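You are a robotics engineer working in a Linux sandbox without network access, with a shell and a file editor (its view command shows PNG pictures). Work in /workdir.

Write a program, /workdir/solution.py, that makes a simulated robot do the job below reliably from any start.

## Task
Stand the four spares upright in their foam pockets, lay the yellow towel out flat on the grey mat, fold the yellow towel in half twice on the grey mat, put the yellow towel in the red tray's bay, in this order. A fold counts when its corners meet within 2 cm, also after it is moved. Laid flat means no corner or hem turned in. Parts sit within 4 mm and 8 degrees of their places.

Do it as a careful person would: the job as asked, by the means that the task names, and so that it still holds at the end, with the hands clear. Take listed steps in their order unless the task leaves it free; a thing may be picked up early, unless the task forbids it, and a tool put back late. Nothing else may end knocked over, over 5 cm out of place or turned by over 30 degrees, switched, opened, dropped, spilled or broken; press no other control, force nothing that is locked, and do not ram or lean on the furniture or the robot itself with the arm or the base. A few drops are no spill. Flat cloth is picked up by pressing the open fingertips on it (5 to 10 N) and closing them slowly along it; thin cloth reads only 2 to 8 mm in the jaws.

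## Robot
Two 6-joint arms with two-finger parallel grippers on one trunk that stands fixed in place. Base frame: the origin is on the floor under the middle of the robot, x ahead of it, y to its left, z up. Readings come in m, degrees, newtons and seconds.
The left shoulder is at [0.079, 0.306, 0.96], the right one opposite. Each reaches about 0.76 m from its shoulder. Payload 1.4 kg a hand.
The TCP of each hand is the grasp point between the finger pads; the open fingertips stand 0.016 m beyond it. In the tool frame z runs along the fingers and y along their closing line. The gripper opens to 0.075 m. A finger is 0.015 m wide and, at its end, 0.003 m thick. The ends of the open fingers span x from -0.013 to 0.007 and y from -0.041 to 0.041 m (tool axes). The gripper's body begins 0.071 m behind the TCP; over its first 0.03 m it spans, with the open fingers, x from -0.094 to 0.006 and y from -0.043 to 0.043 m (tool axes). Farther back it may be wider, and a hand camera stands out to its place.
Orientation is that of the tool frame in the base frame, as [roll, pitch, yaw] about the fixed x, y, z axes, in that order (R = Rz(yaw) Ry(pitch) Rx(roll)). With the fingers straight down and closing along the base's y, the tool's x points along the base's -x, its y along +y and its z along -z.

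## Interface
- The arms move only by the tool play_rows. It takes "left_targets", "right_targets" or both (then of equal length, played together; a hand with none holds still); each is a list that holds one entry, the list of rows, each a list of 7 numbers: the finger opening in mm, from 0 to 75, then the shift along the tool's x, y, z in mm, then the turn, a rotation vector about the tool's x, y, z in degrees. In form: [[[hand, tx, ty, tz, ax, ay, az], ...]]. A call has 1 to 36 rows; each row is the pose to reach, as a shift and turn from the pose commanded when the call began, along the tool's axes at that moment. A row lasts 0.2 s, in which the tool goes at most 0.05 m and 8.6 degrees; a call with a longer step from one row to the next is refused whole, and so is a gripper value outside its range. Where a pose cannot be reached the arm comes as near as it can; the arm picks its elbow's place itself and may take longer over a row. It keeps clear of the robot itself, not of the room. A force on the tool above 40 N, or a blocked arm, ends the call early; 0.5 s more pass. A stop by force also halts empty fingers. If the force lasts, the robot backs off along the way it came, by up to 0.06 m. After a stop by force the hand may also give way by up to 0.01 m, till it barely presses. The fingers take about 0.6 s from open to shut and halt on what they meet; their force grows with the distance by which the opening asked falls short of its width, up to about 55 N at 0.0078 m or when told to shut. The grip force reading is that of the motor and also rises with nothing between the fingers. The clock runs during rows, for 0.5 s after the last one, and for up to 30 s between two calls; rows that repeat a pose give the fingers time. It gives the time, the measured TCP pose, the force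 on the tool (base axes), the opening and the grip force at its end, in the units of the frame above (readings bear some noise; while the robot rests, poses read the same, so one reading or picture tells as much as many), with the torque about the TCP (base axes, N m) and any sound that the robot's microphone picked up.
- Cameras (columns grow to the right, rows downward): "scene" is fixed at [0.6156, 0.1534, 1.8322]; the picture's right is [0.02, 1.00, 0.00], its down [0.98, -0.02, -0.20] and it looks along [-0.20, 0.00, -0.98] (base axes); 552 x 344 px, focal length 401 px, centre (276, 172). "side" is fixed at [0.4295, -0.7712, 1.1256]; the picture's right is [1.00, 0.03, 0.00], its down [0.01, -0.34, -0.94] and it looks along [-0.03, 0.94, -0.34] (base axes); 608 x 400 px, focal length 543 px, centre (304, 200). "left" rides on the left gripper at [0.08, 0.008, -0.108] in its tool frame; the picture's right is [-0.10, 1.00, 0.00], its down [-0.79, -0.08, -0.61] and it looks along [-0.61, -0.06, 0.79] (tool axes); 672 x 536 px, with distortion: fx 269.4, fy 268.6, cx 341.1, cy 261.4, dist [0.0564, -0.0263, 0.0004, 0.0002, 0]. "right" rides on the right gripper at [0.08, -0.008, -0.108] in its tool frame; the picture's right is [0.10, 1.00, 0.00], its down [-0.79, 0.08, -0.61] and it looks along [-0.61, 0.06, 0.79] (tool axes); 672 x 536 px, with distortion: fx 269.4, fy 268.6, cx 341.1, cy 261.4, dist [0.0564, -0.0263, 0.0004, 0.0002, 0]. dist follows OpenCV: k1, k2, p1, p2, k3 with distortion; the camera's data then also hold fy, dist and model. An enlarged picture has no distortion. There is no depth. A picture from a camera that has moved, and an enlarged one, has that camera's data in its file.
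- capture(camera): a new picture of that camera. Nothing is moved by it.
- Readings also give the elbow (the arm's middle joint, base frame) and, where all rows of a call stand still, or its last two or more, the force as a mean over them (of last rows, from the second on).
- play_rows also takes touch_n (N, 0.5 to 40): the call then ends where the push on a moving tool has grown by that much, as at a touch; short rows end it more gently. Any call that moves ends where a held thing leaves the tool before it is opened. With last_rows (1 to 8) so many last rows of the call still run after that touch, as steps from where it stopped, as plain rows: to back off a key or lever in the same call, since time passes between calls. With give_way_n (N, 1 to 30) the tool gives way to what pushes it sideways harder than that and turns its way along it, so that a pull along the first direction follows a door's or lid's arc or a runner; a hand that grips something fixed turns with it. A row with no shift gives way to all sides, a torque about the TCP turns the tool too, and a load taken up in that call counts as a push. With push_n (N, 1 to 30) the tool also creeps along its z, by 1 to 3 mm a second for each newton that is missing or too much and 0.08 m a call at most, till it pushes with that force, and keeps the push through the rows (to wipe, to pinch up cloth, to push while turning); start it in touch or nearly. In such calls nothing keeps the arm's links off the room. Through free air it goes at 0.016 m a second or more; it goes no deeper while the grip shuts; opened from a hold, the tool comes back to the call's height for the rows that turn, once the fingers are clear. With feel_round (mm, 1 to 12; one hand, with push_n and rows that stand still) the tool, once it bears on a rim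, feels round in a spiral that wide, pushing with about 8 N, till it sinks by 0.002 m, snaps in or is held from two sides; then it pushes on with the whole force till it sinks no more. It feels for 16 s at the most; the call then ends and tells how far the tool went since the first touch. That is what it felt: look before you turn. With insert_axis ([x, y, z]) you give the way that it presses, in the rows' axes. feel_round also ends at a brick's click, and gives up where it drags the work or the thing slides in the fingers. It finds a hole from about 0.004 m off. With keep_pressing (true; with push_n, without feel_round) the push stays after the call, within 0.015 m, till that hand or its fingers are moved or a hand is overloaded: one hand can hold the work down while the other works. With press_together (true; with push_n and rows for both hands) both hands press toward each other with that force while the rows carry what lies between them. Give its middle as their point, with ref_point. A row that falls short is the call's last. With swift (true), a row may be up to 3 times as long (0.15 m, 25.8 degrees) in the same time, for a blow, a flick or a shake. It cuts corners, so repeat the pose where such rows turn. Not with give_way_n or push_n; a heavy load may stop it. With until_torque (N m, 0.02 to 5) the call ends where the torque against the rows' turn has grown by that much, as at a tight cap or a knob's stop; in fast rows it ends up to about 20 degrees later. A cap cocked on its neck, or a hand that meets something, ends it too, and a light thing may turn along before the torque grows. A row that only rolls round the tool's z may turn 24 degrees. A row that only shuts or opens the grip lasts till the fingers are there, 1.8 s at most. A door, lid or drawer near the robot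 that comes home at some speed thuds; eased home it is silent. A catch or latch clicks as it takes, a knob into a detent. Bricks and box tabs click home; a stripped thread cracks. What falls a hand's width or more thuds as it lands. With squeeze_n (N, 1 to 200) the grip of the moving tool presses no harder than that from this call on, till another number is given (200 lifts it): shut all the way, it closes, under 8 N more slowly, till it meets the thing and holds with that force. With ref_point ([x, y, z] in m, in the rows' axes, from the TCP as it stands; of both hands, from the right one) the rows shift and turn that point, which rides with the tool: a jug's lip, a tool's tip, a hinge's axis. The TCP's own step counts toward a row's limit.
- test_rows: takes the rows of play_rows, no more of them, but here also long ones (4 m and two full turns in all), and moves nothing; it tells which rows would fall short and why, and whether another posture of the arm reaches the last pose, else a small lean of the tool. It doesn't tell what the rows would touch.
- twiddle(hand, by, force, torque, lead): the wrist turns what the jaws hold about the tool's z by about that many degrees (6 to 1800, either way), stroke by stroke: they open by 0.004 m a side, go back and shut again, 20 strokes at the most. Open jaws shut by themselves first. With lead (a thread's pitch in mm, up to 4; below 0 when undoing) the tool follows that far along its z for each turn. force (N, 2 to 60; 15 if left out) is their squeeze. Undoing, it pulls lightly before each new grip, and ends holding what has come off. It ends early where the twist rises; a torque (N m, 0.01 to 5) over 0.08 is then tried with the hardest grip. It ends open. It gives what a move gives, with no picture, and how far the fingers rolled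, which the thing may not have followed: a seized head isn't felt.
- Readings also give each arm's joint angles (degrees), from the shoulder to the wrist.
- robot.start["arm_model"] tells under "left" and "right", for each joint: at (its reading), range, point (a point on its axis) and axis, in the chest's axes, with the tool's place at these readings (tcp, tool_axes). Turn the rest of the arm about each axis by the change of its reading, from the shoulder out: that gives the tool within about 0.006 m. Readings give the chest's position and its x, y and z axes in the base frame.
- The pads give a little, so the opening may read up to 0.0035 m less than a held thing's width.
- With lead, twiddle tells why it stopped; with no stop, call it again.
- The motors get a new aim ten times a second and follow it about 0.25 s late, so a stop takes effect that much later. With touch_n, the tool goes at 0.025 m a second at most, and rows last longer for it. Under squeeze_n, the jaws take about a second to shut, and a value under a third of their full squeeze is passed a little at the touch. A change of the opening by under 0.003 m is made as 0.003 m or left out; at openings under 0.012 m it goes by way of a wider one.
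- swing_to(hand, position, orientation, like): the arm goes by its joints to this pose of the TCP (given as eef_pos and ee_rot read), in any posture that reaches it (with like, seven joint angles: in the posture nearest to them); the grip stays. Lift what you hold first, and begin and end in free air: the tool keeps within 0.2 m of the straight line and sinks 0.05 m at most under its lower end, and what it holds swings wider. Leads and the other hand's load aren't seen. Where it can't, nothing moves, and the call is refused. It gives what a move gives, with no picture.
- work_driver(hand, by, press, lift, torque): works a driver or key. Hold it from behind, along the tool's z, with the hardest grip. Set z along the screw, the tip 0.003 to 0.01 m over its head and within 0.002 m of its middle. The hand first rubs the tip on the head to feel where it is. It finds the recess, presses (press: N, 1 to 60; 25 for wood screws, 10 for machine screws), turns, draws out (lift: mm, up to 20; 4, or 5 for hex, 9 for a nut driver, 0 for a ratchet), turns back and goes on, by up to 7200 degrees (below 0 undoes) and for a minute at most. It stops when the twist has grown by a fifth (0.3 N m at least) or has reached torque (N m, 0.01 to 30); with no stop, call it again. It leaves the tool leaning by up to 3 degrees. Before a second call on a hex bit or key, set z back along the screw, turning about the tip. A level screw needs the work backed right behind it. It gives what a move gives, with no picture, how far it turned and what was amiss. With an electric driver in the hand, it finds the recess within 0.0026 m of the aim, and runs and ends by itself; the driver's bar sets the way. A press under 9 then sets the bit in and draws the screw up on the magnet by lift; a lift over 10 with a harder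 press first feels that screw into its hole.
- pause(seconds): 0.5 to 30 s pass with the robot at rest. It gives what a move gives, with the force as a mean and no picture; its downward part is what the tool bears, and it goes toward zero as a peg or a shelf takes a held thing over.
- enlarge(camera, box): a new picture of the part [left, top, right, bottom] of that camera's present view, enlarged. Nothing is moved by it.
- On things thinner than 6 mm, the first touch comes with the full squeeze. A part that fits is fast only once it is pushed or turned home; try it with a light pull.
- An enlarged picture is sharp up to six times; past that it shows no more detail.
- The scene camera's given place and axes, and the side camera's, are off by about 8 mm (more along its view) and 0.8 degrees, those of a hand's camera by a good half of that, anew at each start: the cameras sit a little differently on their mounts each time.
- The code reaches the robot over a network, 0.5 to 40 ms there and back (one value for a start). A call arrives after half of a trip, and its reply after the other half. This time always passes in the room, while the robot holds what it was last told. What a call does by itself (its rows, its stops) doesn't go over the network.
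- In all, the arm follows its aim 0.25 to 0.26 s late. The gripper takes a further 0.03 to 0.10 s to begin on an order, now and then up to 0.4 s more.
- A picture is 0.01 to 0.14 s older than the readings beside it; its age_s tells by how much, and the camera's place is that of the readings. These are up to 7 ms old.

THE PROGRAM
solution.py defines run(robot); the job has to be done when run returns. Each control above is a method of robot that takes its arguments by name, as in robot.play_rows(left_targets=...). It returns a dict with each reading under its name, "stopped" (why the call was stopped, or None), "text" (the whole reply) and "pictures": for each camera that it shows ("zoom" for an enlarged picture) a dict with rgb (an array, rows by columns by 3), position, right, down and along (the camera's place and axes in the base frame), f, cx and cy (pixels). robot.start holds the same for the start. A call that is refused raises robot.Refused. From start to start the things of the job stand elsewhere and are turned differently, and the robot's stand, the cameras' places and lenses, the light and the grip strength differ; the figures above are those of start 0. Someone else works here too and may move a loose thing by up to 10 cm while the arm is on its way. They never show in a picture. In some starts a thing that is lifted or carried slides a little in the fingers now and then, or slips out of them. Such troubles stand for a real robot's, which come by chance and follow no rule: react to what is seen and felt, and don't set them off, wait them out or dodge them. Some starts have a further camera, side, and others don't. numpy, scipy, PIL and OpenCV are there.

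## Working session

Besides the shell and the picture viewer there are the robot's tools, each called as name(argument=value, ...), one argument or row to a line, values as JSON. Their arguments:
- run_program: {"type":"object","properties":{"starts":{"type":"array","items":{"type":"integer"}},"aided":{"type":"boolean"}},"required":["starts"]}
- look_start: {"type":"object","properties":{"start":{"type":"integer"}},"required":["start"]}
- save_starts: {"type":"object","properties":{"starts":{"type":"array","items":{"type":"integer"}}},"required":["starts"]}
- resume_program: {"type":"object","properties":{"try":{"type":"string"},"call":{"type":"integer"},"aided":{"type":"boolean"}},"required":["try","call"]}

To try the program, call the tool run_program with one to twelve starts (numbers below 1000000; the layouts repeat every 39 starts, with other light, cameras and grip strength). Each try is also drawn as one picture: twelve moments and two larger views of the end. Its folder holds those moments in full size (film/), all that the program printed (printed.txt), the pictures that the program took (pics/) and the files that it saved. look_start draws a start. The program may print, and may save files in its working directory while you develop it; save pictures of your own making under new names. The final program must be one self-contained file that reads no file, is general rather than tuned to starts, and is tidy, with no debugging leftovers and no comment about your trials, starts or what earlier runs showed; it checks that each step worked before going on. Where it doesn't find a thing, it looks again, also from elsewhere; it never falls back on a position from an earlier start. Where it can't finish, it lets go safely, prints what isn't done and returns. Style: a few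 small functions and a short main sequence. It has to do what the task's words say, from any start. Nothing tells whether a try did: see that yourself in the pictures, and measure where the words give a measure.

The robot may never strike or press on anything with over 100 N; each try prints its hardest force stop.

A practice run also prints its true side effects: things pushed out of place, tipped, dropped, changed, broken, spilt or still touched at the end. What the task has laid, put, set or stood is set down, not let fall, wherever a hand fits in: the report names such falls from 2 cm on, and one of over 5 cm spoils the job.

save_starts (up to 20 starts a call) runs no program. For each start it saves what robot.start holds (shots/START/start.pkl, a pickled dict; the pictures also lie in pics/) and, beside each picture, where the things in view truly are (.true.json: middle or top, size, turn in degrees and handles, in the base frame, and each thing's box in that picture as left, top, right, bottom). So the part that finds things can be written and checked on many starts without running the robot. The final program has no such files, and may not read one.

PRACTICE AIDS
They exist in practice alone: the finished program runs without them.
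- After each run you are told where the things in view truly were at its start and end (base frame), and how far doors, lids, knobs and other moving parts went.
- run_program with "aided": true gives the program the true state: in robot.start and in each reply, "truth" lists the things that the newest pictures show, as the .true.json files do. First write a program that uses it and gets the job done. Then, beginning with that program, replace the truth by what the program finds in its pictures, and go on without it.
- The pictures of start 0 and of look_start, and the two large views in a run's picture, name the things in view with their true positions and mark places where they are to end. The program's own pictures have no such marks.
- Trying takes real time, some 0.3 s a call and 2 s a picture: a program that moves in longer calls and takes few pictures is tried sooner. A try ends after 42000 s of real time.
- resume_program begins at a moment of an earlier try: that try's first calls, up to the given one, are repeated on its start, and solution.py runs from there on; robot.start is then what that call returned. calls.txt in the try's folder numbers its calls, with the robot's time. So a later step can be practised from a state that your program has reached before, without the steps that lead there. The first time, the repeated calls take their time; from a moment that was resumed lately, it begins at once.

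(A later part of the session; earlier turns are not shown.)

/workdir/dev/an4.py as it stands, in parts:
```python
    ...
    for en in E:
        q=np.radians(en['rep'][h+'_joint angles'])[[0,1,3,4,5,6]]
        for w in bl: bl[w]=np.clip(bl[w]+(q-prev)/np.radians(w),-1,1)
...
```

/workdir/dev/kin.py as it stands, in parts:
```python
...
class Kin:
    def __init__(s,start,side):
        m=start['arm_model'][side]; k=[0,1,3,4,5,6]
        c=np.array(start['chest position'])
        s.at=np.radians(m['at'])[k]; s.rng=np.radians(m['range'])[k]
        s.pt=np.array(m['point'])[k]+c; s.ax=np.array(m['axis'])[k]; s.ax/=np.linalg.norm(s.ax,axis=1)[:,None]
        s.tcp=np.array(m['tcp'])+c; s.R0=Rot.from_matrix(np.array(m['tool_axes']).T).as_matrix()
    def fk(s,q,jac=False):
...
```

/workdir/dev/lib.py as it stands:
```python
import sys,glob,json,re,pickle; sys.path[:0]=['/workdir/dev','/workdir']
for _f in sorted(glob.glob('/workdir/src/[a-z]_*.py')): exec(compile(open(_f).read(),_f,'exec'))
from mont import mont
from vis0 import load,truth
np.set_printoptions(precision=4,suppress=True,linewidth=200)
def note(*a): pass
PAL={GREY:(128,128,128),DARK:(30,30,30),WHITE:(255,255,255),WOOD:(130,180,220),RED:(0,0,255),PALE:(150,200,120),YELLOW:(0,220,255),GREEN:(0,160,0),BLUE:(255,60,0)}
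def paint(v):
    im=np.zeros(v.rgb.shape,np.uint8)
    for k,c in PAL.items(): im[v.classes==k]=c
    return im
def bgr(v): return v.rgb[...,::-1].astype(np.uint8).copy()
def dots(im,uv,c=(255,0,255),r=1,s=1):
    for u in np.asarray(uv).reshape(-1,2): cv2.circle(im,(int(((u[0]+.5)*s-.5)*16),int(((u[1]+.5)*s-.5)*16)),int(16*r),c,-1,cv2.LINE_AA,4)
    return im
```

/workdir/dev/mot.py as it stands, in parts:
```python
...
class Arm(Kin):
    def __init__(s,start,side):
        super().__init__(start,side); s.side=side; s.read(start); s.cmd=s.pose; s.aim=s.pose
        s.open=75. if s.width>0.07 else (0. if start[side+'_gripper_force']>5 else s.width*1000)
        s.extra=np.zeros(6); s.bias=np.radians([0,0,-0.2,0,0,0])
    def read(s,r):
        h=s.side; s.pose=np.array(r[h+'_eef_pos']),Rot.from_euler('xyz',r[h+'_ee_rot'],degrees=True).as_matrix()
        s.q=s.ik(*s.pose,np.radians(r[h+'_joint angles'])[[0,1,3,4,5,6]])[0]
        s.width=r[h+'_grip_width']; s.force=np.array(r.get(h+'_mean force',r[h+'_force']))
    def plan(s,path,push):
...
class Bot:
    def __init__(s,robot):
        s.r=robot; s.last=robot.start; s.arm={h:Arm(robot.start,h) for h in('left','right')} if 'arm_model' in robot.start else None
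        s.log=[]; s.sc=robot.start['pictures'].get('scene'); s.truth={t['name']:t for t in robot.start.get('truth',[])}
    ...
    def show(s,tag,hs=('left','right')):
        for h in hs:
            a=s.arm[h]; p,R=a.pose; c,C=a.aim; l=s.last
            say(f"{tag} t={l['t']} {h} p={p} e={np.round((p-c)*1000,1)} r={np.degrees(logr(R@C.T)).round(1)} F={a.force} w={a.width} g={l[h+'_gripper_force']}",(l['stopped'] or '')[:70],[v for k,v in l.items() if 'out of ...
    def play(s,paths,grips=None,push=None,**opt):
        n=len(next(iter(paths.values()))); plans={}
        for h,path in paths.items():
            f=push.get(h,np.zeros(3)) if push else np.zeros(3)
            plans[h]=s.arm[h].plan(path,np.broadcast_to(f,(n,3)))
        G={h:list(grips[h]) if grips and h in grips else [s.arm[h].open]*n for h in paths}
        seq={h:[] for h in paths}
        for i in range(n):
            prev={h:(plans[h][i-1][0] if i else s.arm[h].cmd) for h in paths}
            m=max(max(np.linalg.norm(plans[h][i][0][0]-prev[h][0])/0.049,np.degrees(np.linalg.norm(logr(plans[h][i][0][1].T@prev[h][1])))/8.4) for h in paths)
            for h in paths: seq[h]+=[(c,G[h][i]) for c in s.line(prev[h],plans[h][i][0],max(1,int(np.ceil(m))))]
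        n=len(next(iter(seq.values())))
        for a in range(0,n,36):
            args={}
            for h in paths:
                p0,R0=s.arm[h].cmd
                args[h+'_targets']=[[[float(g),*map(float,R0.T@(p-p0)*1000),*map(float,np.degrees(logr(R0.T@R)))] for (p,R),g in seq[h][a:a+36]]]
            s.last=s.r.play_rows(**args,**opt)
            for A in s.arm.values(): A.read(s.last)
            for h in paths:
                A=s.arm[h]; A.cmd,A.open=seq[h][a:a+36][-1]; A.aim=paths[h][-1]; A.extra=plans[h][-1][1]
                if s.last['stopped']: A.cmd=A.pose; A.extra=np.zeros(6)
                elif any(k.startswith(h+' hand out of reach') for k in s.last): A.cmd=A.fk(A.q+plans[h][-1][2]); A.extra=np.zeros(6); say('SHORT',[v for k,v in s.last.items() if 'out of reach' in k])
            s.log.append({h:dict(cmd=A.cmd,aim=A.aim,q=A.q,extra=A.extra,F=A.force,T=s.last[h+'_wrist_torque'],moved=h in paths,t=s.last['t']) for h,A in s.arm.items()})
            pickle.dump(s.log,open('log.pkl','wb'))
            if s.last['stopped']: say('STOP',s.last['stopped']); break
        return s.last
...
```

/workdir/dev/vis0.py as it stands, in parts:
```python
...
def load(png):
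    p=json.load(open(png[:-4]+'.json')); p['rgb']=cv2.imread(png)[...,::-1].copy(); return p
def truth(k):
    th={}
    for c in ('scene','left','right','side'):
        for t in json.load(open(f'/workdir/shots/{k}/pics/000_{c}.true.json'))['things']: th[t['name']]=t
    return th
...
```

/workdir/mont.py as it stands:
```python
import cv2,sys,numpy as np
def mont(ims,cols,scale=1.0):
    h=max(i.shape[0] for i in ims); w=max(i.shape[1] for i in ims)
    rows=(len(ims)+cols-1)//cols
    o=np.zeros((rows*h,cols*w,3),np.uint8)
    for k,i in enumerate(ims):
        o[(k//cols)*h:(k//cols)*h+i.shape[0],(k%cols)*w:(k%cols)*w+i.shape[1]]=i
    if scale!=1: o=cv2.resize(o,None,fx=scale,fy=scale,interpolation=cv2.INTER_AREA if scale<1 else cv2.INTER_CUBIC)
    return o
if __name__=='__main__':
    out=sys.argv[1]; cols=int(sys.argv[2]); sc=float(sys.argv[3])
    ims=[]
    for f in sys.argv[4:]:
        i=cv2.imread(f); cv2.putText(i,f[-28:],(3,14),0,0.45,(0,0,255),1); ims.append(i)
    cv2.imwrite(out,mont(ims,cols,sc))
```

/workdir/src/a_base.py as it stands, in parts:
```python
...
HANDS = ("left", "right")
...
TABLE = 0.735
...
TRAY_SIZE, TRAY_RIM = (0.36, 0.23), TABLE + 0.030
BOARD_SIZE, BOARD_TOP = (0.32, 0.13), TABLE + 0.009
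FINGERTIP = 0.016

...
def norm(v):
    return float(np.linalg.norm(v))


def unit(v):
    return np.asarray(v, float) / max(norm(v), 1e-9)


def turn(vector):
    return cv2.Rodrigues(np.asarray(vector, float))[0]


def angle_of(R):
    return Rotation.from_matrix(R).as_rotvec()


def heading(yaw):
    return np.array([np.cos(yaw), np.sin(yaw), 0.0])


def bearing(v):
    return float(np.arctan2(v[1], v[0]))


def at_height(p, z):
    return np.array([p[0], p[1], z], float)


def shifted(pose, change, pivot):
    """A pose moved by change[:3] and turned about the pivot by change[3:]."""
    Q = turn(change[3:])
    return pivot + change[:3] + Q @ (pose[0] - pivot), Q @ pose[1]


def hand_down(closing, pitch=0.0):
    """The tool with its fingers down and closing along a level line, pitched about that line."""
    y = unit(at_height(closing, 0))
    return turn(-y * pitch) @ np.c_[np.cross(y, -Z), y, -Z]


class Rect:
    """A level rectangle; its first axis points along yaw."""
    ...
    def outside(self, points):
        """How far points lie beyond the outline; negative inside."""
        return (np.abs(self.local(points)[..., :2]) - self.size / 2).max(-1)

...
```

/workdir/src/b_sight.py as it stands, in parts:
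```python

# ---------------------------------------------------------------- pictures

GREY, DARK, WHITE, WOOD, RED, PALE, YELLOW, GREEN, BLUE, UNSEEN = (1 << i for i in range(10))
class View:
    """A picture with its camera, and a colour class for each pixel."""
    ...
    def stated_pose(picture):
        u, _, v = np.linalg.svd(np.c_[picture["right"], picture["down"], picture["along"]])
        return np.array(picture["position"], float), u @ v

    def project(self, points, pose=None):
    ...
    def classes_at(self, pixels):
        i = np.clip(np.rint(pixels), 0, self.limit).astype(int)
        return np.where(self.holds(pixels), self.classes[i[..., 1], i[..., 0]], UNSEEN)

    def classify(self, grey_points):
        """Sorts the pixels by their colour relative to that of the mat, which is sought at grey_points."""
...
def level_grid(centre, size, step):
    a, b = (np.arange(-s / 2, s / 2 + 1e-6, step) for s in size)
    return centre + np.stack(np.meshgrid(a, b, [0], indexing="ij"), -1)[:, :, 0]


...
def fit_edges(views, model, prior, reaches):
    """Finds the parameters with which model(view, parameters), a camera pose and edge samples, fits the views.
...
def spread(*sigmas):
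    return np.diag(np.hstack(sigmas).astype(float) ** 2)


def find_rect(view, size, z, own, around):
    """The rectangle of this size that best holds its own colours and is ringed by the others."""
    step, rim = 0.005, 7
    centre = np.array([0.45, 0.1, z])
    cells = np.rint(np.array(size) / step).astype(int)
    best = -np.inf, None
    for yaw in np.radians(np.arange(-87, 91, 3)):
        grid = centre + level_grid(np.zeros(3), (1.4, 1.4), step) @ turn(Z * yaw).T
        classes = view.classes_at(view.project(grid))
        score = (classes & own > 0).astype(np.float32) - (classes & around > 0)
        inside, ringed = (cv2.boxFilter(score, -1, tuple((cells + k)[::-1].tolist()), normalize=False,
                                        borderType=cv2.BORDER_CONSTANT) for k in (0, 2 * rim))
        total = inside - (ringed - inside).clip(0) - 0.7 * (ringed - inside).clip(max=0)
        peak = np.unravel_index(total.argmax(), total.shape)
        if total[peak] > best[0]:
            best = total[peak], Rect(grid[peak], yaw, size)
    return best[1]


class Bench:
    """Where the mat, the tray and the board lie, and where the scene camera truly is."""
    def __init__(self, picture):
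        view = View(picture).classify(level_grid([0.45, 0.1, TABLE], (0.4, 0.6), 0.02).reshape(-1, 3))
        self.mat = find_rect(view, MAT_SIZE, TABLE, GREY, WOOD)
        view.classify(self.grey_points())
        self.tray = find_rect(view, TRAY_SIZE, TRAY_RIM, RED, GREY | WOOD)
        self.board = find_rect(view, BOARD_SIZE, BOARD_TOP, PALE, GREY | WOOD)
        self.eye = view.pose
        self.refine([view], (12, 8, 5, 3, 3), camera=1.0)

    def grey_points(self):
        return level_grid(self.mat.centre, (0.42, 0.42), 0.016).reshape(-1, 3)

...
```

View /workdir/v/a.png

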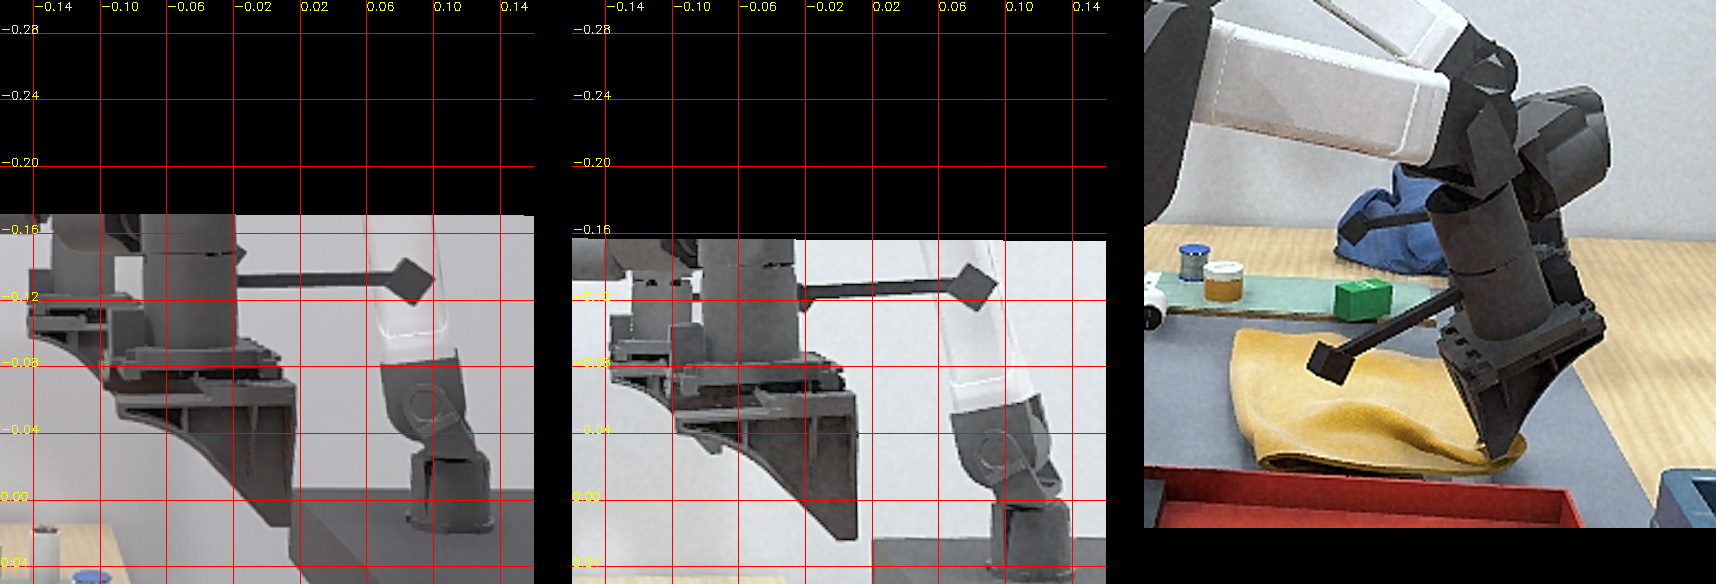

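```bash
cd /workdir/src && cat > c_arm.py <<'E'


# ---------------------------------------------------------------- arms

JOINTS = [0, 1, 3, 4, 5, 6]
BACKLASH = np.radians([0.22, 0.0, 0.0, 0.2, 0.0, 0.47])
SLACK = np.radians([0.3, 1.25, 0.95, 0.8, 0.5, 0.5]) + BACKLASH  # how far a joint trails its command
STIFFNESS = np.array([80.0, 80.0, 80.0, 10.0, 10.0, 10.0])       # N m per radian


class Chain:
    """The kinematics of one arm, up to the middle between its fingertips."""

    def __init__(self, start, hand, error=np.zeros(12)):
        model, chest = start["arm_model"][hand], np.array(start["chest position"])
        points, axes = np.array(model["point"])[JOINTS] + chest, np.array(model["axis"])[JOINTS]
        tool = Rotation.from_matrix(np.transpose(model["tool_axes"])).as_matrix()
        self.home = np.radians(model["at"])[JOINTS] - error[:6]
        self.range = np.radians(model["range"])[JOINTS].T
        self.easy = self.range + np.radians([[4, 4, 30, 4, 4, 4], [-4] * 6])
        self.tip = shifted((model["tcp"] + chest + FINGERTIP * tool[:, 2], tool), error[6:], points[0])
        self.points = np.array([shifted((p, tool), error[6:], points[0])[0] for p in points])
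        self.axes = np.array([turn(error[9:]) @ unit(a) for a in axes])

    def pose(self, q):
        """The fingertip pose at these joint angles, and its Jacobian."""
        R, t, points, axes = np.eye(3), np.zeros(3), [], []
        for point, axis, angle in zip(self.points, self.axes, q - self.home):
            points.append(R @ point + t)
            axes.append(R @ axis)
            R = R @ turn(axis * angle)
            t = points[-1] - R @ point
        p = R @ self.tip[0] + t
        return (p, R @ self.tip[1]), np.c_[np.cross(axes, p - points), axes].T

    def solve(self, goal, q=None, limits=None):
        """Joint angles that reach the goal's position and, as nearly as the arm can, its orientation."""
        low, high = self.easy if limits is None else limits
        q = np.clip(self.guess(goal) if q is None else q, low, high)
        weights = np.repeat([1.0, 0.02], 3)
        for _ in range(40):
            (p, R), J = self.pose(q)
            error, J = weights * np.r_[goal[0] - p, angle_of(goal[1] @ R.T)], J * weights[:, None]
            for _ in range(4):
                step = np.linalg.solve(J.T @ J + 2e-6 * np.eye(6), J.T @ error)
                blocked = ((q <= low) & (step < -1e-9)) | ((q >= high) & (step > 1e-9))
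                if not blocked.any():
                    break
                J[:, blocked] = 0
            q = np.clip(q + step * min(1, 0.3 / (np.abs(step).max() + 1e-9)), low, high)
            if np.abs(step).max() < 3e-4:
                break
        return q

    def guess(self, goal):
        q = np.radians([0.0, 45, 80, 50, 90, 0])
        q[0] = bearing(goal[0] - self.points[0]) * self.axes[0, 2]
        (_, R), J = self.pose(q)
        q[5] = angle_of(goal[1] @ R.T) @ J[3:, 5]
        return q


class Arm:
    """One arm: its readings, what it was last told, and what its camera has shown of its errors."""

    def __init__(self, start, hand):
        self.start, self.hand = start, hand
        self.stated = self.true = Chain(start, hand)
        self.base = self.stated.points[0]
        # Errors of the six joints, of the base's pose and of the camera's mount.
        self.error = np.zeros(18)
        self.doubt = spread([0.015] + [0.035] * 5, [0.015, 0.015, 0.004], [0.004, 0.004, 0.012],
                            [0.004] * 3, [0.006] * 3)
        self.play, self.strain, self.sag = np.zeros(6), np.zeros(6), np.radians([0, 0, -0.2, 0, 0, 0])
        self.read(start)
        self.command, self.aim, self.q_seen = self.reading, self.pose, self.q
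        self.opening = 0.075

    def read(self, reply):
        R = Rotation.from_euler("xyz", reply[self.hand + "_ee_rot"], degrees=True).as_matrix()
        self.reading = reply[self.hand + "_eef_pos"] + FINGERTIP * R[:, 2], R
        angles = np.radians(reply[self.hand + "_joint angles"])[JOINTS]
        self.q = self.stated.solve(self.reading, angles, self.stated.range) - self.play
        self.pose = self.true.pose(self.q)[0]
        self.width, self.squeeze = reply[self.hand + "_grip_width"], reply[self.hand + "_gripper_force"]
        self.force = np.array(reply[self.hand + "_force"])

    def nearest(self, goal):
        """The pose that the arm would take for this goal."""
        return self.true.pose(self.true.solve(goal))[0]

    def reaches(self, goal, slant=0.02):
        p, R = self.nearest(goal)
        return norm(p - goal[0]) < 0.002 and norm(angle_of(R @ goal[1].T)) < slant

    def commands(self, path, forces):
        """Poses to command so that the soft joints follow the path and press with these forces."""
        lag = self.stated.solve(self.command, self.q, self.stated.range) - self.q - self.strain - self.sag
        lag = np.clip(lag, -1.6 * SLACK, 1.6 * SLACK)
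        low, high, poses = np.minimum(-SLACK, lag), np.maximum(SLACK, lag), []
        for before, q, force in zip([self.q] + path, path, forces):
            lag = np.clip(lag + 12 * (q - before), low, high)
            self.strain = self.true.pose(q)[1][:3].T @ force / STIFFNESS
            told = np.clip(q + lag + self.strain + self.sag, *(self.stated.range + [[0.01], [-0.01]]))
            poses.append(self.stated.pose(told)[0])
        self.lag, self.play = lag, BACKLASH * np.clip(lag / SLACK, -1, 1)
        return poses

    def row(self, pose, opening):
        (p0, R0), (p, R) = self.command, pose
        shift = R0.T @ (p - p0 - FINGERTIP * (R - R0)[:, 2])
        return np.r_[opening * 1000, shift * 1000, np.degrees(angle_of(R0.T @ R))].tolist()

    def camera(self, picture):
        """The camera's believed pose, and how it depends on the errors."""
        (eye, axes), (p, R) = View.stated_pose(picture), self.reading
        mount = R.T @ (eye - p), R.T @ axes
        mount = shifted(mount, self.error[12:], mount[0])
        (p, R), J = self.true.pose(self.q)
        eye = p + R @ mount[0]
        slopes = np.c_[lever(eye - p) @ J, lever(eye - self.base), np.kron(np.eye(2), R)]
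        return (eye, R @ mount[1]), slopes

    def learn(self, slopes, prior, change, left_over):
        """Kalman update from a fit that began with this prior and ended at change with left_over doubt."""
        gain = self.doubt @ slopes.T @ np.linalg.inv(prior)
        self.error = self.error + gain @ change
        self.doubt = self.doubt - gain @ (prior - left_over) @ gain.T
        self.true = Chain(self.start, self.hand, self.error[:12])
        self.pose = self.true.pose(self.q)[0]


def lever(arm):
    """How a small shift and turn about a pivot move a point at this distance from it."""
    return np.block([[np.eye(3), np.cross(np.eye(3), arm).T], [np.zeros((3, 3)), np.eye(3)]])


def between(a, b, share):
    return a[0] + (b[0] - a[0]) * share, a[1] @ turn(angle_of(a[1].T @ b[1]) * share)


def rows_needed(a, b):
    return max(norm(b[0] - a[0]) / 0.046, norm(angle_of(a[1].T @ b[1])) / 0.146)


class Rig:
    """The robot: moves both arms in the frame of the bench, and takes located pictures."""

    def __init__(self, robot):
        self.robot = robot
        self.arm = {hand: Arm(robot.start, hand) for hand in HANDS}
        self.scene = robot.start["pictures"]["scene"]
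        self.bench = None

    def call(self, control, **arguments):
        reply = getattr(self.robot, control)(**arguments)
        if "left_eef_pos" in reply:
            for arm in self.arm.values():
                arm.read(reply)
        self.last = reply  #dbg
        if "t" in reply: self.t = reply["t"]  #dbg
        if "truth" in reply: self.truth = {**getattr(self, "truth", {}), **{t["name"]: t for t in reply["truth"]}}  #dbg
        return reply

    def play(self, paths, openings=None, forces=None, **options):
        """Follows joint paths of equal length; returns why that was stopped, if it was."""
        count = len(next(iter(paths.values())))
        plans, rows = {}, {hand: [] for hand in paths}
        for hand, path in paths.items():
            arm = self.arm[hand]
            push = np.broadcast_to((forces or {}).get(hand, 0.0), (count, 3))
            plans[hand] = [arm.command] + arm.commands(path, push)
            arm.aim = arm.true.pose(path[-1])[0]
        for i in range(count):
            parts = int(max(rows_needed(*plan[i:i + 2]) for plan in plans.values())) + 1
            for hand, plan in plans.items():
                opening = openings[hand][i] if openings else self.arm[hand].opening
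                rows[hand] += [(between(*plan[i:i + 2], (k + 1) / parts), opening) for k in range(parts)]
        for first in range(0, len(rows[hand]), 36):
            batch = {hand: rows[hand][first:first + 36] for hand in rows}
            targets = {hand + "_targets": [[self.arm[hand].row(*r) for r in batch[hand]]] for hand in batch}
            reply = self.call("play_rows", **targets, **options)
            for hand in batch:
                arm = self.arm[hand]
                arm.command, arm.opening = batch[hand][-1]
                if reply["stopped"]:
                    arm.command, arm.strain = arm.reading, np.zeros(6)
                elif any(key.startswith(hand + " hand out of reach") for key in reply):
                    arm.command, arm.strain = arm.stated.pose(arm.q + arm.lag + arm.sag)[0], np.zeros(6)
                    note("SHORT", hand, [v for k, v in reply.items() if "out of reach" in k])  #dbg
            if reply["stopped"]:
                note("STOP", reply["stopped"][:110])  #dbg
                break
        for hand in paths: a = self.arm[hand]; note(f"   t={reply['t']} {hand} p={a.pose[0]} e={np.round((a.pose[0] - a.aim[0]) * 1000, 1)} r={np.degrees(angle_of(a.pose[1] @ a.aim[1].T)).round(1)} tilt={np.degrees(np.arccos(-a.pose[1][2, 2])):.0f} F={a.force} w={a.width} g={a.squeeze} dq={np.degrees(a.q - paths[hand][-1]).round(1)}")  #dbg
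        return reply["stopped"]

    def move(self, ways, step=0.04, swing=False, opening=None, **options):
        """Takes each hand through its poses: along straight lines, or joint by joint with swing."""
        ways = {hand: way if isinstance(way, list) else [way] for hand, way in ways.items()}
        paths = {hand: [self.arm[hand].q] for hand in ways}
        legs = list(zip(*ways.values()))
        for goals in legs:
            ends = {}
            for hand, goal in zip(ways, goals):
                chain = self.arm[hand].true
                ends[hand] = [(q, chain.pose(q)[0]) for q in (paths[hand][-1], chain.solve(goal))]
            length = max(max(norm(b[0] - a[0]) / step, np.abs(q1 - q0).max() / 0.14)
                         for (q0, a), (q1, b) in ends.values())
            shares = np.linspace(0, 1, int(length) + 2)[1:]
            if goals is legs[-1] and length * step > 0.012:
                shares = np.r_[shares[:-1], 1 - shares[0] * np.array([0.4, 0.12, 0])]
            for hand, ((q0, a), (q1, b)) in ends.items():
                chain = self.arm[hand].true
                for share in shares:
                    q = q0 + (q1 - q0) * share
                    if not swing:
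                        q = chain.solve((a[0] + (b[0] - a[0]) * share, chain.pose(q)[0][1]), q, chain.range)
                    paths[hand].append(q)
        for hand in ways if opening is not None else ():
            self.arm[hand].opening = opening
        return self.play({hand: path[1:] for hand, path in paths.items()}, **options)

    def settle(self, goals, tolerance=0.0015, tries=2):
        """Repeats the move until the hands have got there."""
        for _ in range(tries):
            off = {hand: goal for hand, goal in goals.items() if norm(self.arm[hand].pose[0] - goal[0]) > tolerance}
            if not off:
                return
            self.move(off)

    def lift(self, hands, height, **options):
        return self.move({h: (self.arm[h].pose[0] + height * Z, self.arm[h].aim[1]) for h in hands}, **options)

    def grip(self, hands, opening, **options):
        targets = {hand + "_targets": [[[opening * 1000] + [0.0] * 6]] for hand in hands}
        reply = self.call("play_rows", **targets, **options)
        for hand in hands:
            arm = self.arm[hand]
            arm.opening = opening
            if reply["stopped"]:
                arm.command, arm.strain = arm.reading, np.zeros(6)
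        note("   grip", reply["t"], [(self.arm[h].width, self.arm[h].squeeze) for h in hands], reply["stopped"])  #dbg

    def park(self, hands=HANDS):
        """Swings the hands aside, out of the scene camera's view of the bench."""
        ways = {}
        for hand in hands:
            base = self.arm[hand].base
            out = unit([0.25, np.sign(base[1]), 0])
            ways[hand] = at_height(base + 0.22 * out, 0.98), hand_down(np.cross(Z, out))
        self.move(ways, step=0.045, swing=True)

    def look(self, hand):
        """A picture from a hand, located on the bench by its edges; this also corrects the arm's model."""
        arm = self.arm[hand]
        picture = self.call("capture", camera=hand)["pictures"][hand]
        drift = min(1.0, np.abs(arm.q - arm.q_seen).max() / 0.5)
        arm.doubt, arm.q_seen = arm.doubt + drift * spread([0.004] * 6, [0.001] * 3, [0] * 9), arm.q
        pose, slopes = arm.camera(picture)
        prior = slopes @ arm.doubt @ slopes.T + spread([0.0005] * 3, [0.002] * 3)
        view, edges = View(picture, pose).classify(self.bench.grey_points()), self.bench.edges(pose[0])
        reaches = (48, 32, 20, 12, 6, 3) if np.trace(prior[3:, 3:]) > 0.03 ** 2 else (16, 10, 6, 3)
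        change, left_over, support = fit_edges([view], lambda _, x: (shifted(pose, x, pose[0]), edges), prior, reaches)
        before = arm.pose  #dbg
        if support >= 20:
            arm.learn(slopes, prior, change, left_over)
            view.pose = shifted(pose, change, pose[0])
        note("   look", hand, support, "d", ((arm.pose[0] - before[0]) * 1000).round(1), np.degrees(change[3:]).round(1), "sd", (np.sqrt(np.diag(left_over))[:3] * 1000).round(1))  #dbg
        self.keep(picture, view, hand)  #dbg
        return view

    def overview(self, centre, radius):
        """An enlarged picture from the scene camera around a point."""
        pixels = View(self.scene, self.bench.eye).project(centre + radius * np.array([X, -X, Y, -Y]))
        middle, half = pixels.mean(0), np.abs(pixels - pixels.mean(0)).max()
        half = max(half, np.linalg.norm(pixels[0] - pixels[1]) / 2)
        box = np.clip([middle - half, middle + half], 0, self.scene["rgb"].shape[1::-1])
        picture = self.call("enlarge", camera="scene", box=box.round().astype(int).ravel().tolist())["pictures"]["zoom"]
        (eye, axes), stated = View.stated_pose(picture), View.stated_pose(self.scene)
        pose = self.bench.eye[0], self.bench.eye[1] @ stated[1].T @ axes
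        view = View(picture, pose).classify(self.bench.grey_points())
        self.keep(picture, view, "zoom")  #dbg
        return view

    def keep(self, picture, view, tag):  #dbg
        self.kept = getattr(self, "kept", 0) + 1  #dbg
        pickle.dump(dict(picture=picture, pose=view.pose, bench=dict(eye=self.bench.eye, **{n: (r.centre, r.yaw, r.size) for n, r in vars(self.bench).items() if isinstance(r, Rect)}), t=self.t, truth=getattr(self, "truth", None), arms={h: dict(pose=a.pose, reading=a.reading, width=a.width, error=a.error) for h, a in self.arm.items()}), open(f"v{self.kept:03d}_{tag}.pkl", "wb"))  #dbg
        note("   view", self.kept, tag)  #dbg
E
python - <<'E'
s=open('/workdir/src/b_sight.py').read()
s=s.replace("""def find_rect(view, size, z, own, around):
    \"\"\"The rectangle of this size that best holds its own colours and is ringed by the others.\"\"\"""","""def find_rect(view, size, z, own, around):
    \"\"\"The rectangle of this size, in front of the robot, that best holds its own colours within the others.\"\"\"""")
s=s.replace("""        score = (classes & own > 0).astype(np.float32) - (classes & around > 0)
""","""        score = ((classes & own > 0).astype(np.float32) - (classes & around > 0)) * (grid[..., 0] > 0.17)
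""")
s=s.replace("find_rect(view, MAT_SIZE, TABLE, GREY, WOOD)","find_rect(view, MAT_SIZE, TABLE, GREY | WHITE, WOOD)")
s=s.replace("""        self.board = find_rect(view, BOARD_SIZE, BOARD_TOP, PALE, GREY | WOOD)
""","""        self.board = find_rect(view, BOARD_SIZE, BOARD_TOP, PALE, GREY | WOOD)
""")
open('/workdir/src/b_sight.py','w').write(s)
E
cd ../dev; cat > t2.py <<'E'
from lib import *
s=pickle.load(open('../shots/0/start.pkl','rb')); A=Arm(s,'right'); print(A.reading,A.pose, s['right_eef_pos'])
t=time.time()
for p,yaw in(([0.5,0,0.74],90),([0.58,0,0.74],90),([0.58,0,0.74],180),([0.58,0.0,1.05],90),([0.3,0.0,1.05],180),([0.3,0,1.2],120),([0.3,0,0.75],-90),([0.3,0,0.75],0),([0.1,-0.52,0.98],15),([0.75,0,0.74],90)):
    g=(np.array(p),hand_down(heading(np.radians(yaw)))); q=A.true.solve(g); P,R=A.true.pose(q)[0]
    print(p,yaw,np.degrees(q).round(),((P-p)*1000).round(1),np.degrees(angle_of(R@g[1].T)).round())
print(time.time()-t, hand_down(Y), hand_down(Y,0.5), lever(np.array([1.,0,0])))
E
python t2.py
```

```text
(array([0.2691, 0.0221, 0.9378]), array([[-0.9999, -0.0139, -0.0036],
       [-0.014 ,  0.9999,  0.0087],
       [ 0.0035,  0.0087, -1.    ]])) (array([0.2691, 0.0221, 0.9378]), array([[-0.9999, -0.0139, -0.0036],
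       [-0.014 ,  0.9999,  0.0087],
       [ 0.0035,  0.0087, -1.    ]])) [0.2692, 0.022, 0.9538]
[0.5, 0, 0.74] 90 [32. 77. 32. 62. 90. 33.] [-0.2 -0.1 -0. ] [ 5. -8. -1.]
[0.58, 0, 0.74] 90 [28. 78. 32. 46. 90. 30.] [-0.6 -0.3 -0. ] [ 11. -21.  -2.]
[0.58, 0, 0.74] 180 [ 33.  78.  32.  49.  90. -59.] [-0.5 -0.3 -0. ] [ 11. -17.   3.]
[0.58, 0.0, 1.05] 90 [27. 46. 32. 55. 89. 32.] [-0.9 -0.5 -0.7] [ 24. -40.  -4.]
[0.3, 0.0, 1.05] 180 [ 56.  22.  59.  84.  91. -35.] [-0.1 -0.1 -0.3] [ 12. -10.   1.]
[0.3, 0, 1.2] 120 [48. 13. 40. 84. 87. 21.] [-0.2 -0.2 -1. ] [ 34. -26.  -2.]
[0.3, 0, 0.75] -90 [  59.   36.  109.   34.   93. -114.] [-0.1  0.1  0. ] [-2. -3. -7.]
[0.3, 0, 0.75] 0 [ 41.  37. 109.  35.  82. 114.] [ 0.2 -0.2  0. ] [ 6.  6. 17.]
[0.1, -0.52, 0.98] 15 [-79.  -1. 102.  79.  90.  -4.] [-0.  0. -0.] [-0. -0.  0.]
[0.75, 0, 0.74] 90 [ 25.  89.  32.  -5. 100.  26.] [-11.8  -6.2   6. ] [ 19. -62.  -7.]
0.03586578369140625 [[-1.  0.  0.]
 [ 0.  1.  0.]
 [ 0.  0. -1.]] [[-0.8776  0.      0.4794]
 [ 0.      1.      0.    ]
 [-0.4794  0.     -0.8776]] [[ 1.  0.  0.  0.  0.  0.]
 [ 0.  1.  0.  0.  0.  1.]
 [ 0.  0.  1.  0. -1.  0.]
 [ 0.  0.  0.  1.  0.  0.]
 [ 0.  0.  0.  0.  1.  0.]
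 [ 0.  0.  0.  0.  0.  1.]]
```

```bash
cd /workdir/src && cat > d_room.py <<'E'


# ---------------------------------------------------------------- room for the hands

def hand_points(opening):
    """Points on the outside of a hand, in tool axes from the middle between its fingertips."""
    points = [[0.087 + a, b, -0.133 + c] for a, b, c in 0.017 * np.r_[np.eye(3), -np.eye(3)]]
    points += [[x, 0, -0.135] for x in (0.02, 0.045)]
    for up in (0.0, 0.008, 0.016, 0.026, 0.04, 0.056, 0.071):
        back, thick = np.interp(up, [0, 0.04, 0.058, 0.071], [0.009, 0.04, 0.06, 0.094]), 0.003 + 0.54 * up
        for x in np.linspace(0.007, -back, 2 + int(back / 0.012)):
            points += [[x, side * (opening / 2 + t), -up] for side in (-1, 1) for t in (0, thick / 2, thick)]
    points += [[x, y, -0.08] for x in (-0.094, -0.044, 0.006) for y in (-0.043, 0, 0.043)]
    points += [[-0.044 + 0.035 * a, 0.035 * b, -up] for a, b, _ in map(heading, range(6)) for up in (0.13, 0.19)]
    return np.array(points)


def heights(bench, points, things=()):
    """The height of what stands below the points; things are (centre, radius, top)."""
    tops = np.where(bench.board.outside(points) < 0.003, BOARD_TOP, TABLE)
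    tray = bench.tray.outside(points)
    tops = np.where(tray < 0.004, np.where(bench.bay.outside(points) < -0.004, BAY_FLOOR, TRAY_RIM), tops)
    tops = np.where((points[..., 0] < 0.19) & (np.abs(points[..., 1]) < 0.44), ROBOT_DECK, tops)
    for centre, radius, top in things:
        tops = np.where(np.linalg.norm(points[..., :2] - centre[:2], axis=-1) < radius, np.maximum(tops, top), tops)
    return tops


def headroom(bench, pose, opening, things=()):
    """The least gap under the hand, not counting that between its fingers' ends and the surface they work on."""
    shape = hand_points(opening)
    points = pose[0] + shape @ pose[1].T
    tops = heights(bench, points, things)
    working = (shape[:, 2] > -0.03) & (tops < heights(bench, pose[0]) + 0.005)
    return (points[:, 2] - tops)[~working].min()
E
cat > f_towel.py <<'E'


# ---------------------------------------------------------------- the towel

TOWEL_SIZE = (0.25, 0.36)
LAYER = 0.003
TAB = 0.024  # the length of cloth that a pinch takes between the fingers


class Pinch:
    """A way to take a hem: one finger on the mat outside it, the other pressing on the cloth."""

    def __init__(self, rig, hand, hem, inward, layers=1, tab=TAB, gap=0.011, sides=(1, -1)):
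        arm, self.opening, self.cost = rig.arm[hand], tab + gap, np.inf
        self.hem, self.inward = at_height(hem, TABLE), unit(at_height(inward, 0))
        lean = turn(np.cross(self.inward, Z) * np.arctan2(layers * LAYER + 0.001, self.opening))
        tip = self.hem + self.inward * (tab - gap) / 2 + Z * layers * LAYER / 2
        for side in sides:
            for pitch in np.radians([0, 8, -8, 16, -16, 24, -24, 32, -32, 40]):
                R = lean @ hand_down(side * self.inward, pitch)
                pose = tip + Z * abs(np.sin(pitch)) * 0.008, R
                cost = abs(pitch) + 0.2 * (side != sides[0])
                if cost < self.cost and headroom(rig.bench, pose, self.opening) > 0.002 and arm.reaches(pose):
                    self.cost, self.pose, self.side = cost, pose, side
        note("pinch plan", hand, self.hem, self.inward, self.cost, getattr(self, "side", None))  #dbg


def close_on_cloth(rig, hands, force=6.0):
    """Presses the open fingers down and closes them slowly."""
    steps = int((max(rig.arm[h].opening for h in hands) - 0.014) / 0.004) + 1
    press = np.r_[0.5, 0.85, np.linspace(0.9, 1.1, steps + 4)][:, None] * -force * Z
    goals = {h: rig.arm[h].true.solve(rig.arm[h].aim, rig.arm[h].q, rig.arm[h].true.range) for h in hands}
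    openings = {h: np.r_[[rig.arm[h].opening] * 2, np.linspace(rig.arm[h].opening, 0.014, steps + 1), 0, 0, 0]
                for h in hands}
    stopped = rig.play({h: [goals[h]] * len(press) for h in hands}, openings, {h: press for h in hands})
    for _ in range(3):
        if not stopped and all(rig.arm[h].squeeze > 25 for h in hands):
            break
        rig.grip(hands, 0.0)
        stopped = None


def holds_cloth(arm):
    return arm.width > 0.0009


def take(rig, pinches):
    """Carries out pinches and lifts a little; tells whether every hand has cloth."""
    hands = list(pinches)

    def above(height):
        return {hand: (p.pose[0] + height * Z, p.pose[1]) for hand, p in pinches.items()}

    for hand, pinch in pinches.items():
        rig.arm[hand].opening = pinch.opening
    rig.move(above(0.07), swing=True)
    for hand in hands:
        rig.look(hand)
    rig.move(above(0.02), step=0.025)
    rig.settle(above(0.02), 0.003, 1)
    rig.move(above(0.0), step=0.01)
    for hand in hands: rig.look(hand)  #dbg
    close_on_cloth(rig, hands)
    rig.lift(hands, 0.03, step=0.015)
    for hand in hands: rig.look(hand)  #dbg
    return all(holds_cloth(rig.arm[hand]) for hand in hands)


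def let_go(rig, outward, wipe=0.02):
    """Opens the hands and strokes the ends that they held outward."""
    rig.grip(list(outward), 0.03)
    if not wipe: return rig.lift(list(outward), 0.07)  #dbg
    ways = {}
    for hand, direction in outward.items():
        p, R = rig.arm[hand].aim
        ways[hand] = [(p + wipe * direction, R), (p + wipe * direction + 0.07 * Z, R)]
    rig.move(ways, step=0.012)


def stretch(rig, centre, span, turns):
    """Moves the hands apart until the cloth between them is taut; returns their distance."""
    while span < 0.48:
        span += 0.022
        rig.move({"left": (centre + Y * span / 2, turns["left"]), "right": (centre - Y * span / 2, turns["right"])})
        gap = norm(rig.arm["left"].pose[0] - rig.arm["right"].pose[0])
        note("stretch", span, gap)  #dbg
        if gap < span - 0.011:
            return gap
    return span
E
python - <<'E'
s=open('/workdir/src/a_base.py').read()
s=s.replace("""BOARD_SIZE, BOARD_TOP""","""BAY_SIZE, BAY_SHIFT, BAY_FLOOR = (0.266, 0.22), 0.042, TABLE + 0.004
BOARD_SIZE, BOARD_TOP""",1).replace("FINGERTIP = 0.016","ROBOT_DECK = 0.90\nFINGERTIP = 0.016")
open('/workdir/src/a_base.py','w').write(s)
s=open('/workdir/src/b_sight.py').read()
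s=s.replace("""    def grey_points(self):""","""    @property
    def bay(self):
        return Rect(at_height(self.tray.point(BAY_SHIFT, 0), BAY_FLOOR), self.tray.yaw, BAY_SIZE)

    def grey_points(self):""")
open('/workdir/src/b_sight.py','w').write(s)
E
cd /workdir; cat > dev/aid.py <<'E'
def which(robot):
    import glob,json
    f=robot.start['pictures']['scene']['position']
    for d in glob.glob('/workdir/shots/*/pics/000_scene.json'):
        if np.allclose(json.load(open(d))['position'],f,atol=1e-4): return int(d.split('/')[3])
def to_bench(rig,P):
    M=np.array(rig.truth['grey mat']['top']); return rig.bench.mat.centre+(np.array(P)-M)@rig.bench.mat.axes.T
def towel(rig,tag):
    v=rig.overview(rig.bench.mat.centre,0.24); t=rig.truth['yellow towel']; C=to_bench(rig,t['own_corners'])
    note('TOWEL',tag,rig.t,np.round((C-rig.bench.mat.centre)*1000).astype(int).tolist(),t['lies_open'],t['top_z'],[round(norm(C[i]-C[i-1]),3) for i in range(4)])
    return C,v
def inward_at(v,c,r=0.035):
    g=level_grid(at_height(c,TABLE+0.005),(2*r,2*r),0.002); m=(v.classes_at(v.project(g))==YELLOW)&(np.linalg.norm(g[...,:2]-c[:2],axis=-1)<r)
    return unit(at_height(g[m].mean(0)-c,0))
E
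cat > solution.py <<'E'
import glob
for _f in sorted(glob.glob('/workdir/src/[a-z]_*.py'))+['/workdir/dev/aid.py']: exec(compile(open(_f).read(),_f,'exec'))
def run(robot):
    k=which(robot); rig=Rig(robot); rig.park()
    rig.bench=B=Bench(rig.call('capture',camera='scene')['pictures']['scene']); M=B.mat.centre
    wipe={16:0.02,6:0,0:0.02,17:0.0}[k]
    for a,b in (((-0.1,0.1,0.2),(-0.1,-0.22,0.2)),((-0.05,0.17,0.12),(-0.08,-0.15,0.12))):
        rig.move({'left':(M+a,hand_down(heading(1.3))),'right':(M+b,hand_down(heading(1.9)))},swing=True); rig.look('left'); rig.look('right')
    rig.park(['left'])
    C,v=towel(rig,'heap')
    if not take(rig,{'right':Pinch(rig,'right',C[2],heading(np.radians(125)))}): return
    D=hand_down(heading(1.9))
    rig.move({'right':[(M+(-0.06,-0.08,0.2),D),(M+(-0.08,0.0,0.40),D)]}); towel(rig,'hang')
    rig.move({'right':[(M+(-0.08,-0.185,0.06),D),(M+(-0.08,-0.195,0.05),D)]})
    C,v=towel(rig,'kite')
    if not take(rig,{'left':Pinch(rig,'left',C[1],inward_at(v,C[1]),sides=(-1,1))}): return
    near=np.clip(0.32,M[0]-0.205,M[0]-0.05); far=near+0.25; yc=M[1]-0.02
    R={h:hand_down(Y) for h in HANDS}; s={'left':1,'right':-1}
    top=np.array([far-0.28,yc,TABLE+0.30])
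    rig.move({h:[(rig.arm[h].pose[0]+0.1*Z,rig.arm[h].aim[1]),(top+s[h]*0.14*Y,R[h])] for h in HANDS}); towel(rig,'up')
    span=stretch(rig,top,0.28,R)-0.004; towel(rig,'taut'); rig.call('capture',camera='side')
    rig.move({h:[(np.array([x,yc+s[h]*span/2,TABLE+z]),R[h]) for x,z in ((far-0.32,0.275),(far-0.04,0.03),(far-0.015,0.008))] for h in HANDS},step=0.03)
    towel(rig,'down'); [rig.look(h) for h in HANDS]
    let_go(rig,{h:unit(0.5*X+s[h]*Y) for h in HANDS},wipe*0.5); rig.park()
    C,v=towel(rig,'laid')
    if rig.truth['yellow towel']['lies_open']<0.85: return
    # fold 1
    order=np.argsort(C[:,0]); nr,nl=sorted(C[order[:2]],key=lambda c:c[1]); fr,fl=sorted(C[order[2:]],key=lambda c:c[1])
    side=unit(nl-nr); src={'left':nl-0.014*side,'right':nr+0.014*side}; dst={'left':fl-0.014*side,'right':fr+0.014*side}
    P={h:Pinch(rig,h,src[h],dst[h]-src[h],sides=(s[h],-s[h])) for h in HANDS}
    if not take(rig,P): return
    def arc(a,b,R,peak,tab,z):
        d=unit(at_height(b-a,0)); a=a+d*tab; b=b-d*tab
        return [(at_height(a+(b-a)*u,TABLE+h),R) for u,h in ((0.2,0.6*peak),(0.5,peak),(0.8,0.6*peak),(0.97,z+0.012),(1,z))]
    rig.move({h:arc(src[h],dst[h],hand_down(P[h].side*P[h].inward),0.085,0.02,0.012) for h in HANDS},step=0.025)
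    towel(rig,'over'); [rig.look(h) for h in HANDS]
    let_go(rig,{h:P[h].inward for h in HANDS},wipe); rig.park()
    C,v=towel(rig,'fold1')
    # fold 2
    o=np.argsort(C[:,1]); r,l=C[o[:2]].mean(0)-0.06*X,C[o[2:]].mean(0)-0.06*X
    p=Pinch(rig,'left',l,r-l,layers=2,tab=0.028,sides=(-1,1))
    if not take(rig,{'left':p}): return
    R2=hand_down(p.side*p.inward)
    rig.move({'left':(at_height(l-p.inward*0.035,TABLE+0.04),R2)},step=0.015)
    C,v=towel(rig,'pulled'); r=C[o[:2]].mean(0)-0.06*X; l=r-p.inward*0.36
    rig.move({'left':arc(l,r,R2,0.13,0.024,0.02)},step=0.025); towel(rig,'over2'); rig.look('left')
    let_go(rig,{'left':p.inward},wipe); rig.park(['left'])
    C,v=towel(rig,'fold2')
    r=C.mean(0)-0.06*X; r[1]=C[:,1].min()
    p=Pinch(rig,'right',r,Y,layers=4,tab=0.036)
    if not take(rig,{'right':p}): return
    R2=hand_down(p.side*p.inward); goal=B.bay.centre-0.065*Y
    rig.move({'right':[(r+(0,0.02,0.12),R2),(at_height(goal+0.2*Y,TABLE+0.19),R2)]},step=0.025); towel(rig,'hang'); rig.call('capture',camera='side')
    rig.move({'right':[(goal+(0,0.02,0.04),R2),(goal+(0,0,0.012),R2)]},step=0.025)
    rig.grip(['right'],0.035); rig.lift(['right'],0.1); rig.park(['right']); towel(rig,'bay'); rig.overview(B.bay.centre,0.15)
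E
```

```text
(no output)
```

run_program(
  starts=[16,6,0,17],
  aided=true,
)

```text
start 16: the program ran to its end; ended at 47 s after 32 calls; force stops 0; side effects: co towel is still touched; picture: runs/011_start16/film.png
truly, at the start (base frame, m): small solder reel middle [0.497, 0.517, 0.761], turned -17.0 degrees; flux jar middle [0.349, 0.554, 0.757], turned 129.0 degrees; crimp box middle [0.318, 0.459, 0.76], turned -91.0 degrees; white run capacitor middle [0.551, 0.46, 0.772], turned -41.0 degrees; yellow towel middle [0.376, 0.171, 0.758], its own corners [[0.392, 0.258, 0.738], [0.449, 0.165, 0.739], [0.412, 0.021, 0.738], [0.428, 0.234, 0.765]], 26% lying open; grey mat top [0.44, 0.185, 0.735], turned -90.0 degrees; red tray's bay top [0.457, -0.145, 0.739], turned -90.0 degrees; red call-out tray middle [0.415, -0.145, 0.75], turned -90.0 degrees; narrow spares board middle [0.394, 0.477, 0.739], turned -88.0 degrees
truly, at the end (base frame, m): small solder reel middle [0.497, 0.517, 0.761], turned -17.0 degrees; flux jar middle [0.349, 0.554, 0.757], turned 129.0 degrees; crimp box middle [0.318, 0.459, 0.76], turned -91.0 degrees; white run capacitor middle [0.551, 0.46, 0.772], turned -41.0 degrees; yellow towel middle [0.375, 0.116, 0.755], its own corners [[0.373, 0.268, 0.738], [0.331, 0.09, 0.738], [0.363, -0.003, 0.796], [0.306, 0.143, 0.749]], 33% lying open; grey mat top [0.44, 0.185, 0.735], turned -90.0 degrees; red tray's bay top [0.457, -0.145, 0.739], turned -90.0 degrees; red call-out tray middle [0.415, -0.145, 0.75], turned -90.0 degrees; narrow spares board middle [0.394, 0.477, 0.739], turned -88.0 degrees

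start 6: the program ran to its end; ended at 56 s after 36 calls; force stops 0; side effects: co towel is still touched; picture: runs/011_start6/film.png
truly, at the start (base frame, m): small solder reel middle [0.376, 0.415, 0.761], turned -134.0 degrees; flux jar middle [0.261, 0.469, 0.761], turned 152.0 degrees; crimp box middle [0.39, 0.512, 0.76], turned 140.0 degrees; white run capacitor middle [0.541, 0.468, 0.772], turned 127.0 degrees; yellow towel middle [0.376, 0.171, 0.758], its own corners [[0.392, 0.258, 0.738], [0.449, 0.165, 0.739], [0.412, 0.021, 0.738], [0.428, 0.234, 0.765]], 26% lying open; grey mat top [0.44, 0.185, 0.735], turned -90.0 degrees; red tray's bay top [0.457, -0.145, 0.739], turned -90.0 degrees; red call-out tray middle [0.415, -0.145, 0.75], turned -90.0 degrees; narrow spares board middle [0.397, 0.476, 0.739], turned -85.0 degrees
truly, at the end (base frame, m): small solder reel middle [0.376, 0.415, 0.761], turned -134.0 degrees; flux jar middle [0.261, 0.469, 0.761], turned 152.0 degrees; crimp box middle [0.39, 0.512, 0.76], turned 140.0 degrees; white run capacitor middle [0.541, 0.468, 0.772], turned 127.0 degrees; yellow towel middle [0.363, 0.12, 0.756], its own corners [[0.384, 0.272, 0.738], [0.354, 0.1, 0.738], [0.363, -0.009, 0.785], [0.332, 0.198, 0.742]], 31% lying open; grey mat top [0.44, 0.185, 0.735], turned -90.0 degrees; red tray's bay top [0.457, -0.145, 0.739], turned -90.0 degrees; red call-out tray middle [0.415, -0.145, 0.75], turned -90.0 degrees; narrow spares board middle [0.397, 0.476, 0.739], turned -85.0 degrees

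start 0: the program crashed; ended at 135 s after 87 calls; force stops 0; side effects: none; picture: runs/011_start0/film.png
truly, at the start (base frame, m): small solder reel middle [0.343, 0.429, 0.761], turned 60.0 degrees; flux jar middle [0.615, 0.39, 0.757], turned 69.0 degrees; crimp box middle [0.456, 0.547, 0.757], turned -122.0 degrees; white run capacitor middle [0.383, 0.524, 0.772], turned 54.0 degrees; yellow towel middle [0.476, 0.171, 0.758], its own corners [[0.492, 0.258, 0.738], [0.549, 0.165, 0.739], [0.512, 0.021, 0.738], [0.528, 0.234, 0.765]], 26% lying open; grey mat top [0.54, 0.185, 0.735], turned -90.0 degrees; red tray's bay top [0.557, -0.145, 0.739], turned -90.0 degrees; narrow spares board middle [0.495, 0.47, 0.739], turned -90.0 degrees; red call-out tray middle [0.515, -0.145, 0.75], turned -90.0 degrees
truly, at the end (base frame, m): small solder reel middle [0.343, 0.429, 0.761], turned 60.0 degrees; flux jar middle [0.612, 0.397, 0.759], turned 62.0 degrees; crimp box middle [0.456, 0.547, 0.757], turned -121.0 degrees; white run capacitor middle [0.383, 0.524, 0.772], turned 54.0 degrees; yellow towel middle [0.56, 0.118, 0.748], its own corners [[0.566, -0.015, 0.738], [0.671, 0.13, 0.738], [0.578, 0.007, 0.738], [0.589, 0.017, 0.744]], 31% lying open; grey mat top [0.54, 0.185, 0.735], turned -90.0 degrees; red tray's bay top [0.557, -0.145, 0.739], turned -90.0 degrees; narrow spares board middle [0.495, 0.47, 0.739], turned -90.0 degrees
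Traceback (most recent call last):
  File "solution.py", line 51, in run
    if not take(rig,{'right':p}): return
           ~~~~^^^^^^^^^^^^^^^^^
  File "/workdir/src/f_towel.py", line 56, in take
    rig.move(above(0.07), swing=True)
             ~~~~~^^^^^^
  File "/workdir/src/f_towel.py", line 52, in above
    return {hand: (p.pose[0] + height * Z, p.pose[1]) for hand, p in pinches.items()}
                   ^^^^^^
AttributeError: 'Pinch' object has no attribute 'pose'

start 17: the program ran to its end; ended at 48 s after 32 calls; force stops 0; side effects: co towel is still touched; picture: runs/011_start17/film.png
truly, at the start (base frame, m): small solder reel middle [0.346, 0.368, 0.761], turned -161.0 degrees; flux jar middle [0.529, 0.301, 0.758], turned -14.0 degrees; crimp box middle [0.533, 0.392, 0.76], turned -19.0 degrees; white run capacitor middle [0.462, 0.396, 0.772], turned -94.0 degrees; yellow towel middle [0.476, 0.071, 0.758], its own corners [[0.492, 0.158, 0.738], [0.549, 0.065, 0.739], [0.512, -0.079, 0.738], [0.528, 0.134, 0.765]], 26% lying open; grey mat top [0.54, 0.085, 0.735], turned -90.0 degrees; red tray's bay top [0.557, -0.245, 0.739], turned -90.0 degrees; narrow spares board middle [0.501, 0.375, 0.739], turned -87.0 degrees; red call-out tray middle [0.515, -0.245, 0.75], turned -90.0 degrees
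truly, at the end (base frame, m): small solder reel middle [0.346, 0.368, 0.761], turned -161.0 degrees; flux jar middle [0.529, 0.301, 0.758], turned -14.0 degrees; crimp box middle [0.533, 0.392, 0.76], turned -19.0 degrees; white run capacitor middle [0.462, 0.396, 0.772], turned -94.0 degrees; yellow towel middle [0.464, 0.02, 0.757], its own corners [[0.468, 0.167, 0.738], [0.413, 0.014, 0.738], [0.463, -0.106, 0.799], [0.462, 0.107, 0.746]], 32% lying open; grey mat top [0.54, 0.085, 0.735], turned -90.0 degrees; red tray's bay top [0.557, -0.245, 0.739], turned -90.0 degrees; red call-out tray middle [0.515, -0.245, 0.75], turned -90.0 degrees; narrow spares board middle [0.501, 0.375, 0.739], turned -87.0 degrees
```

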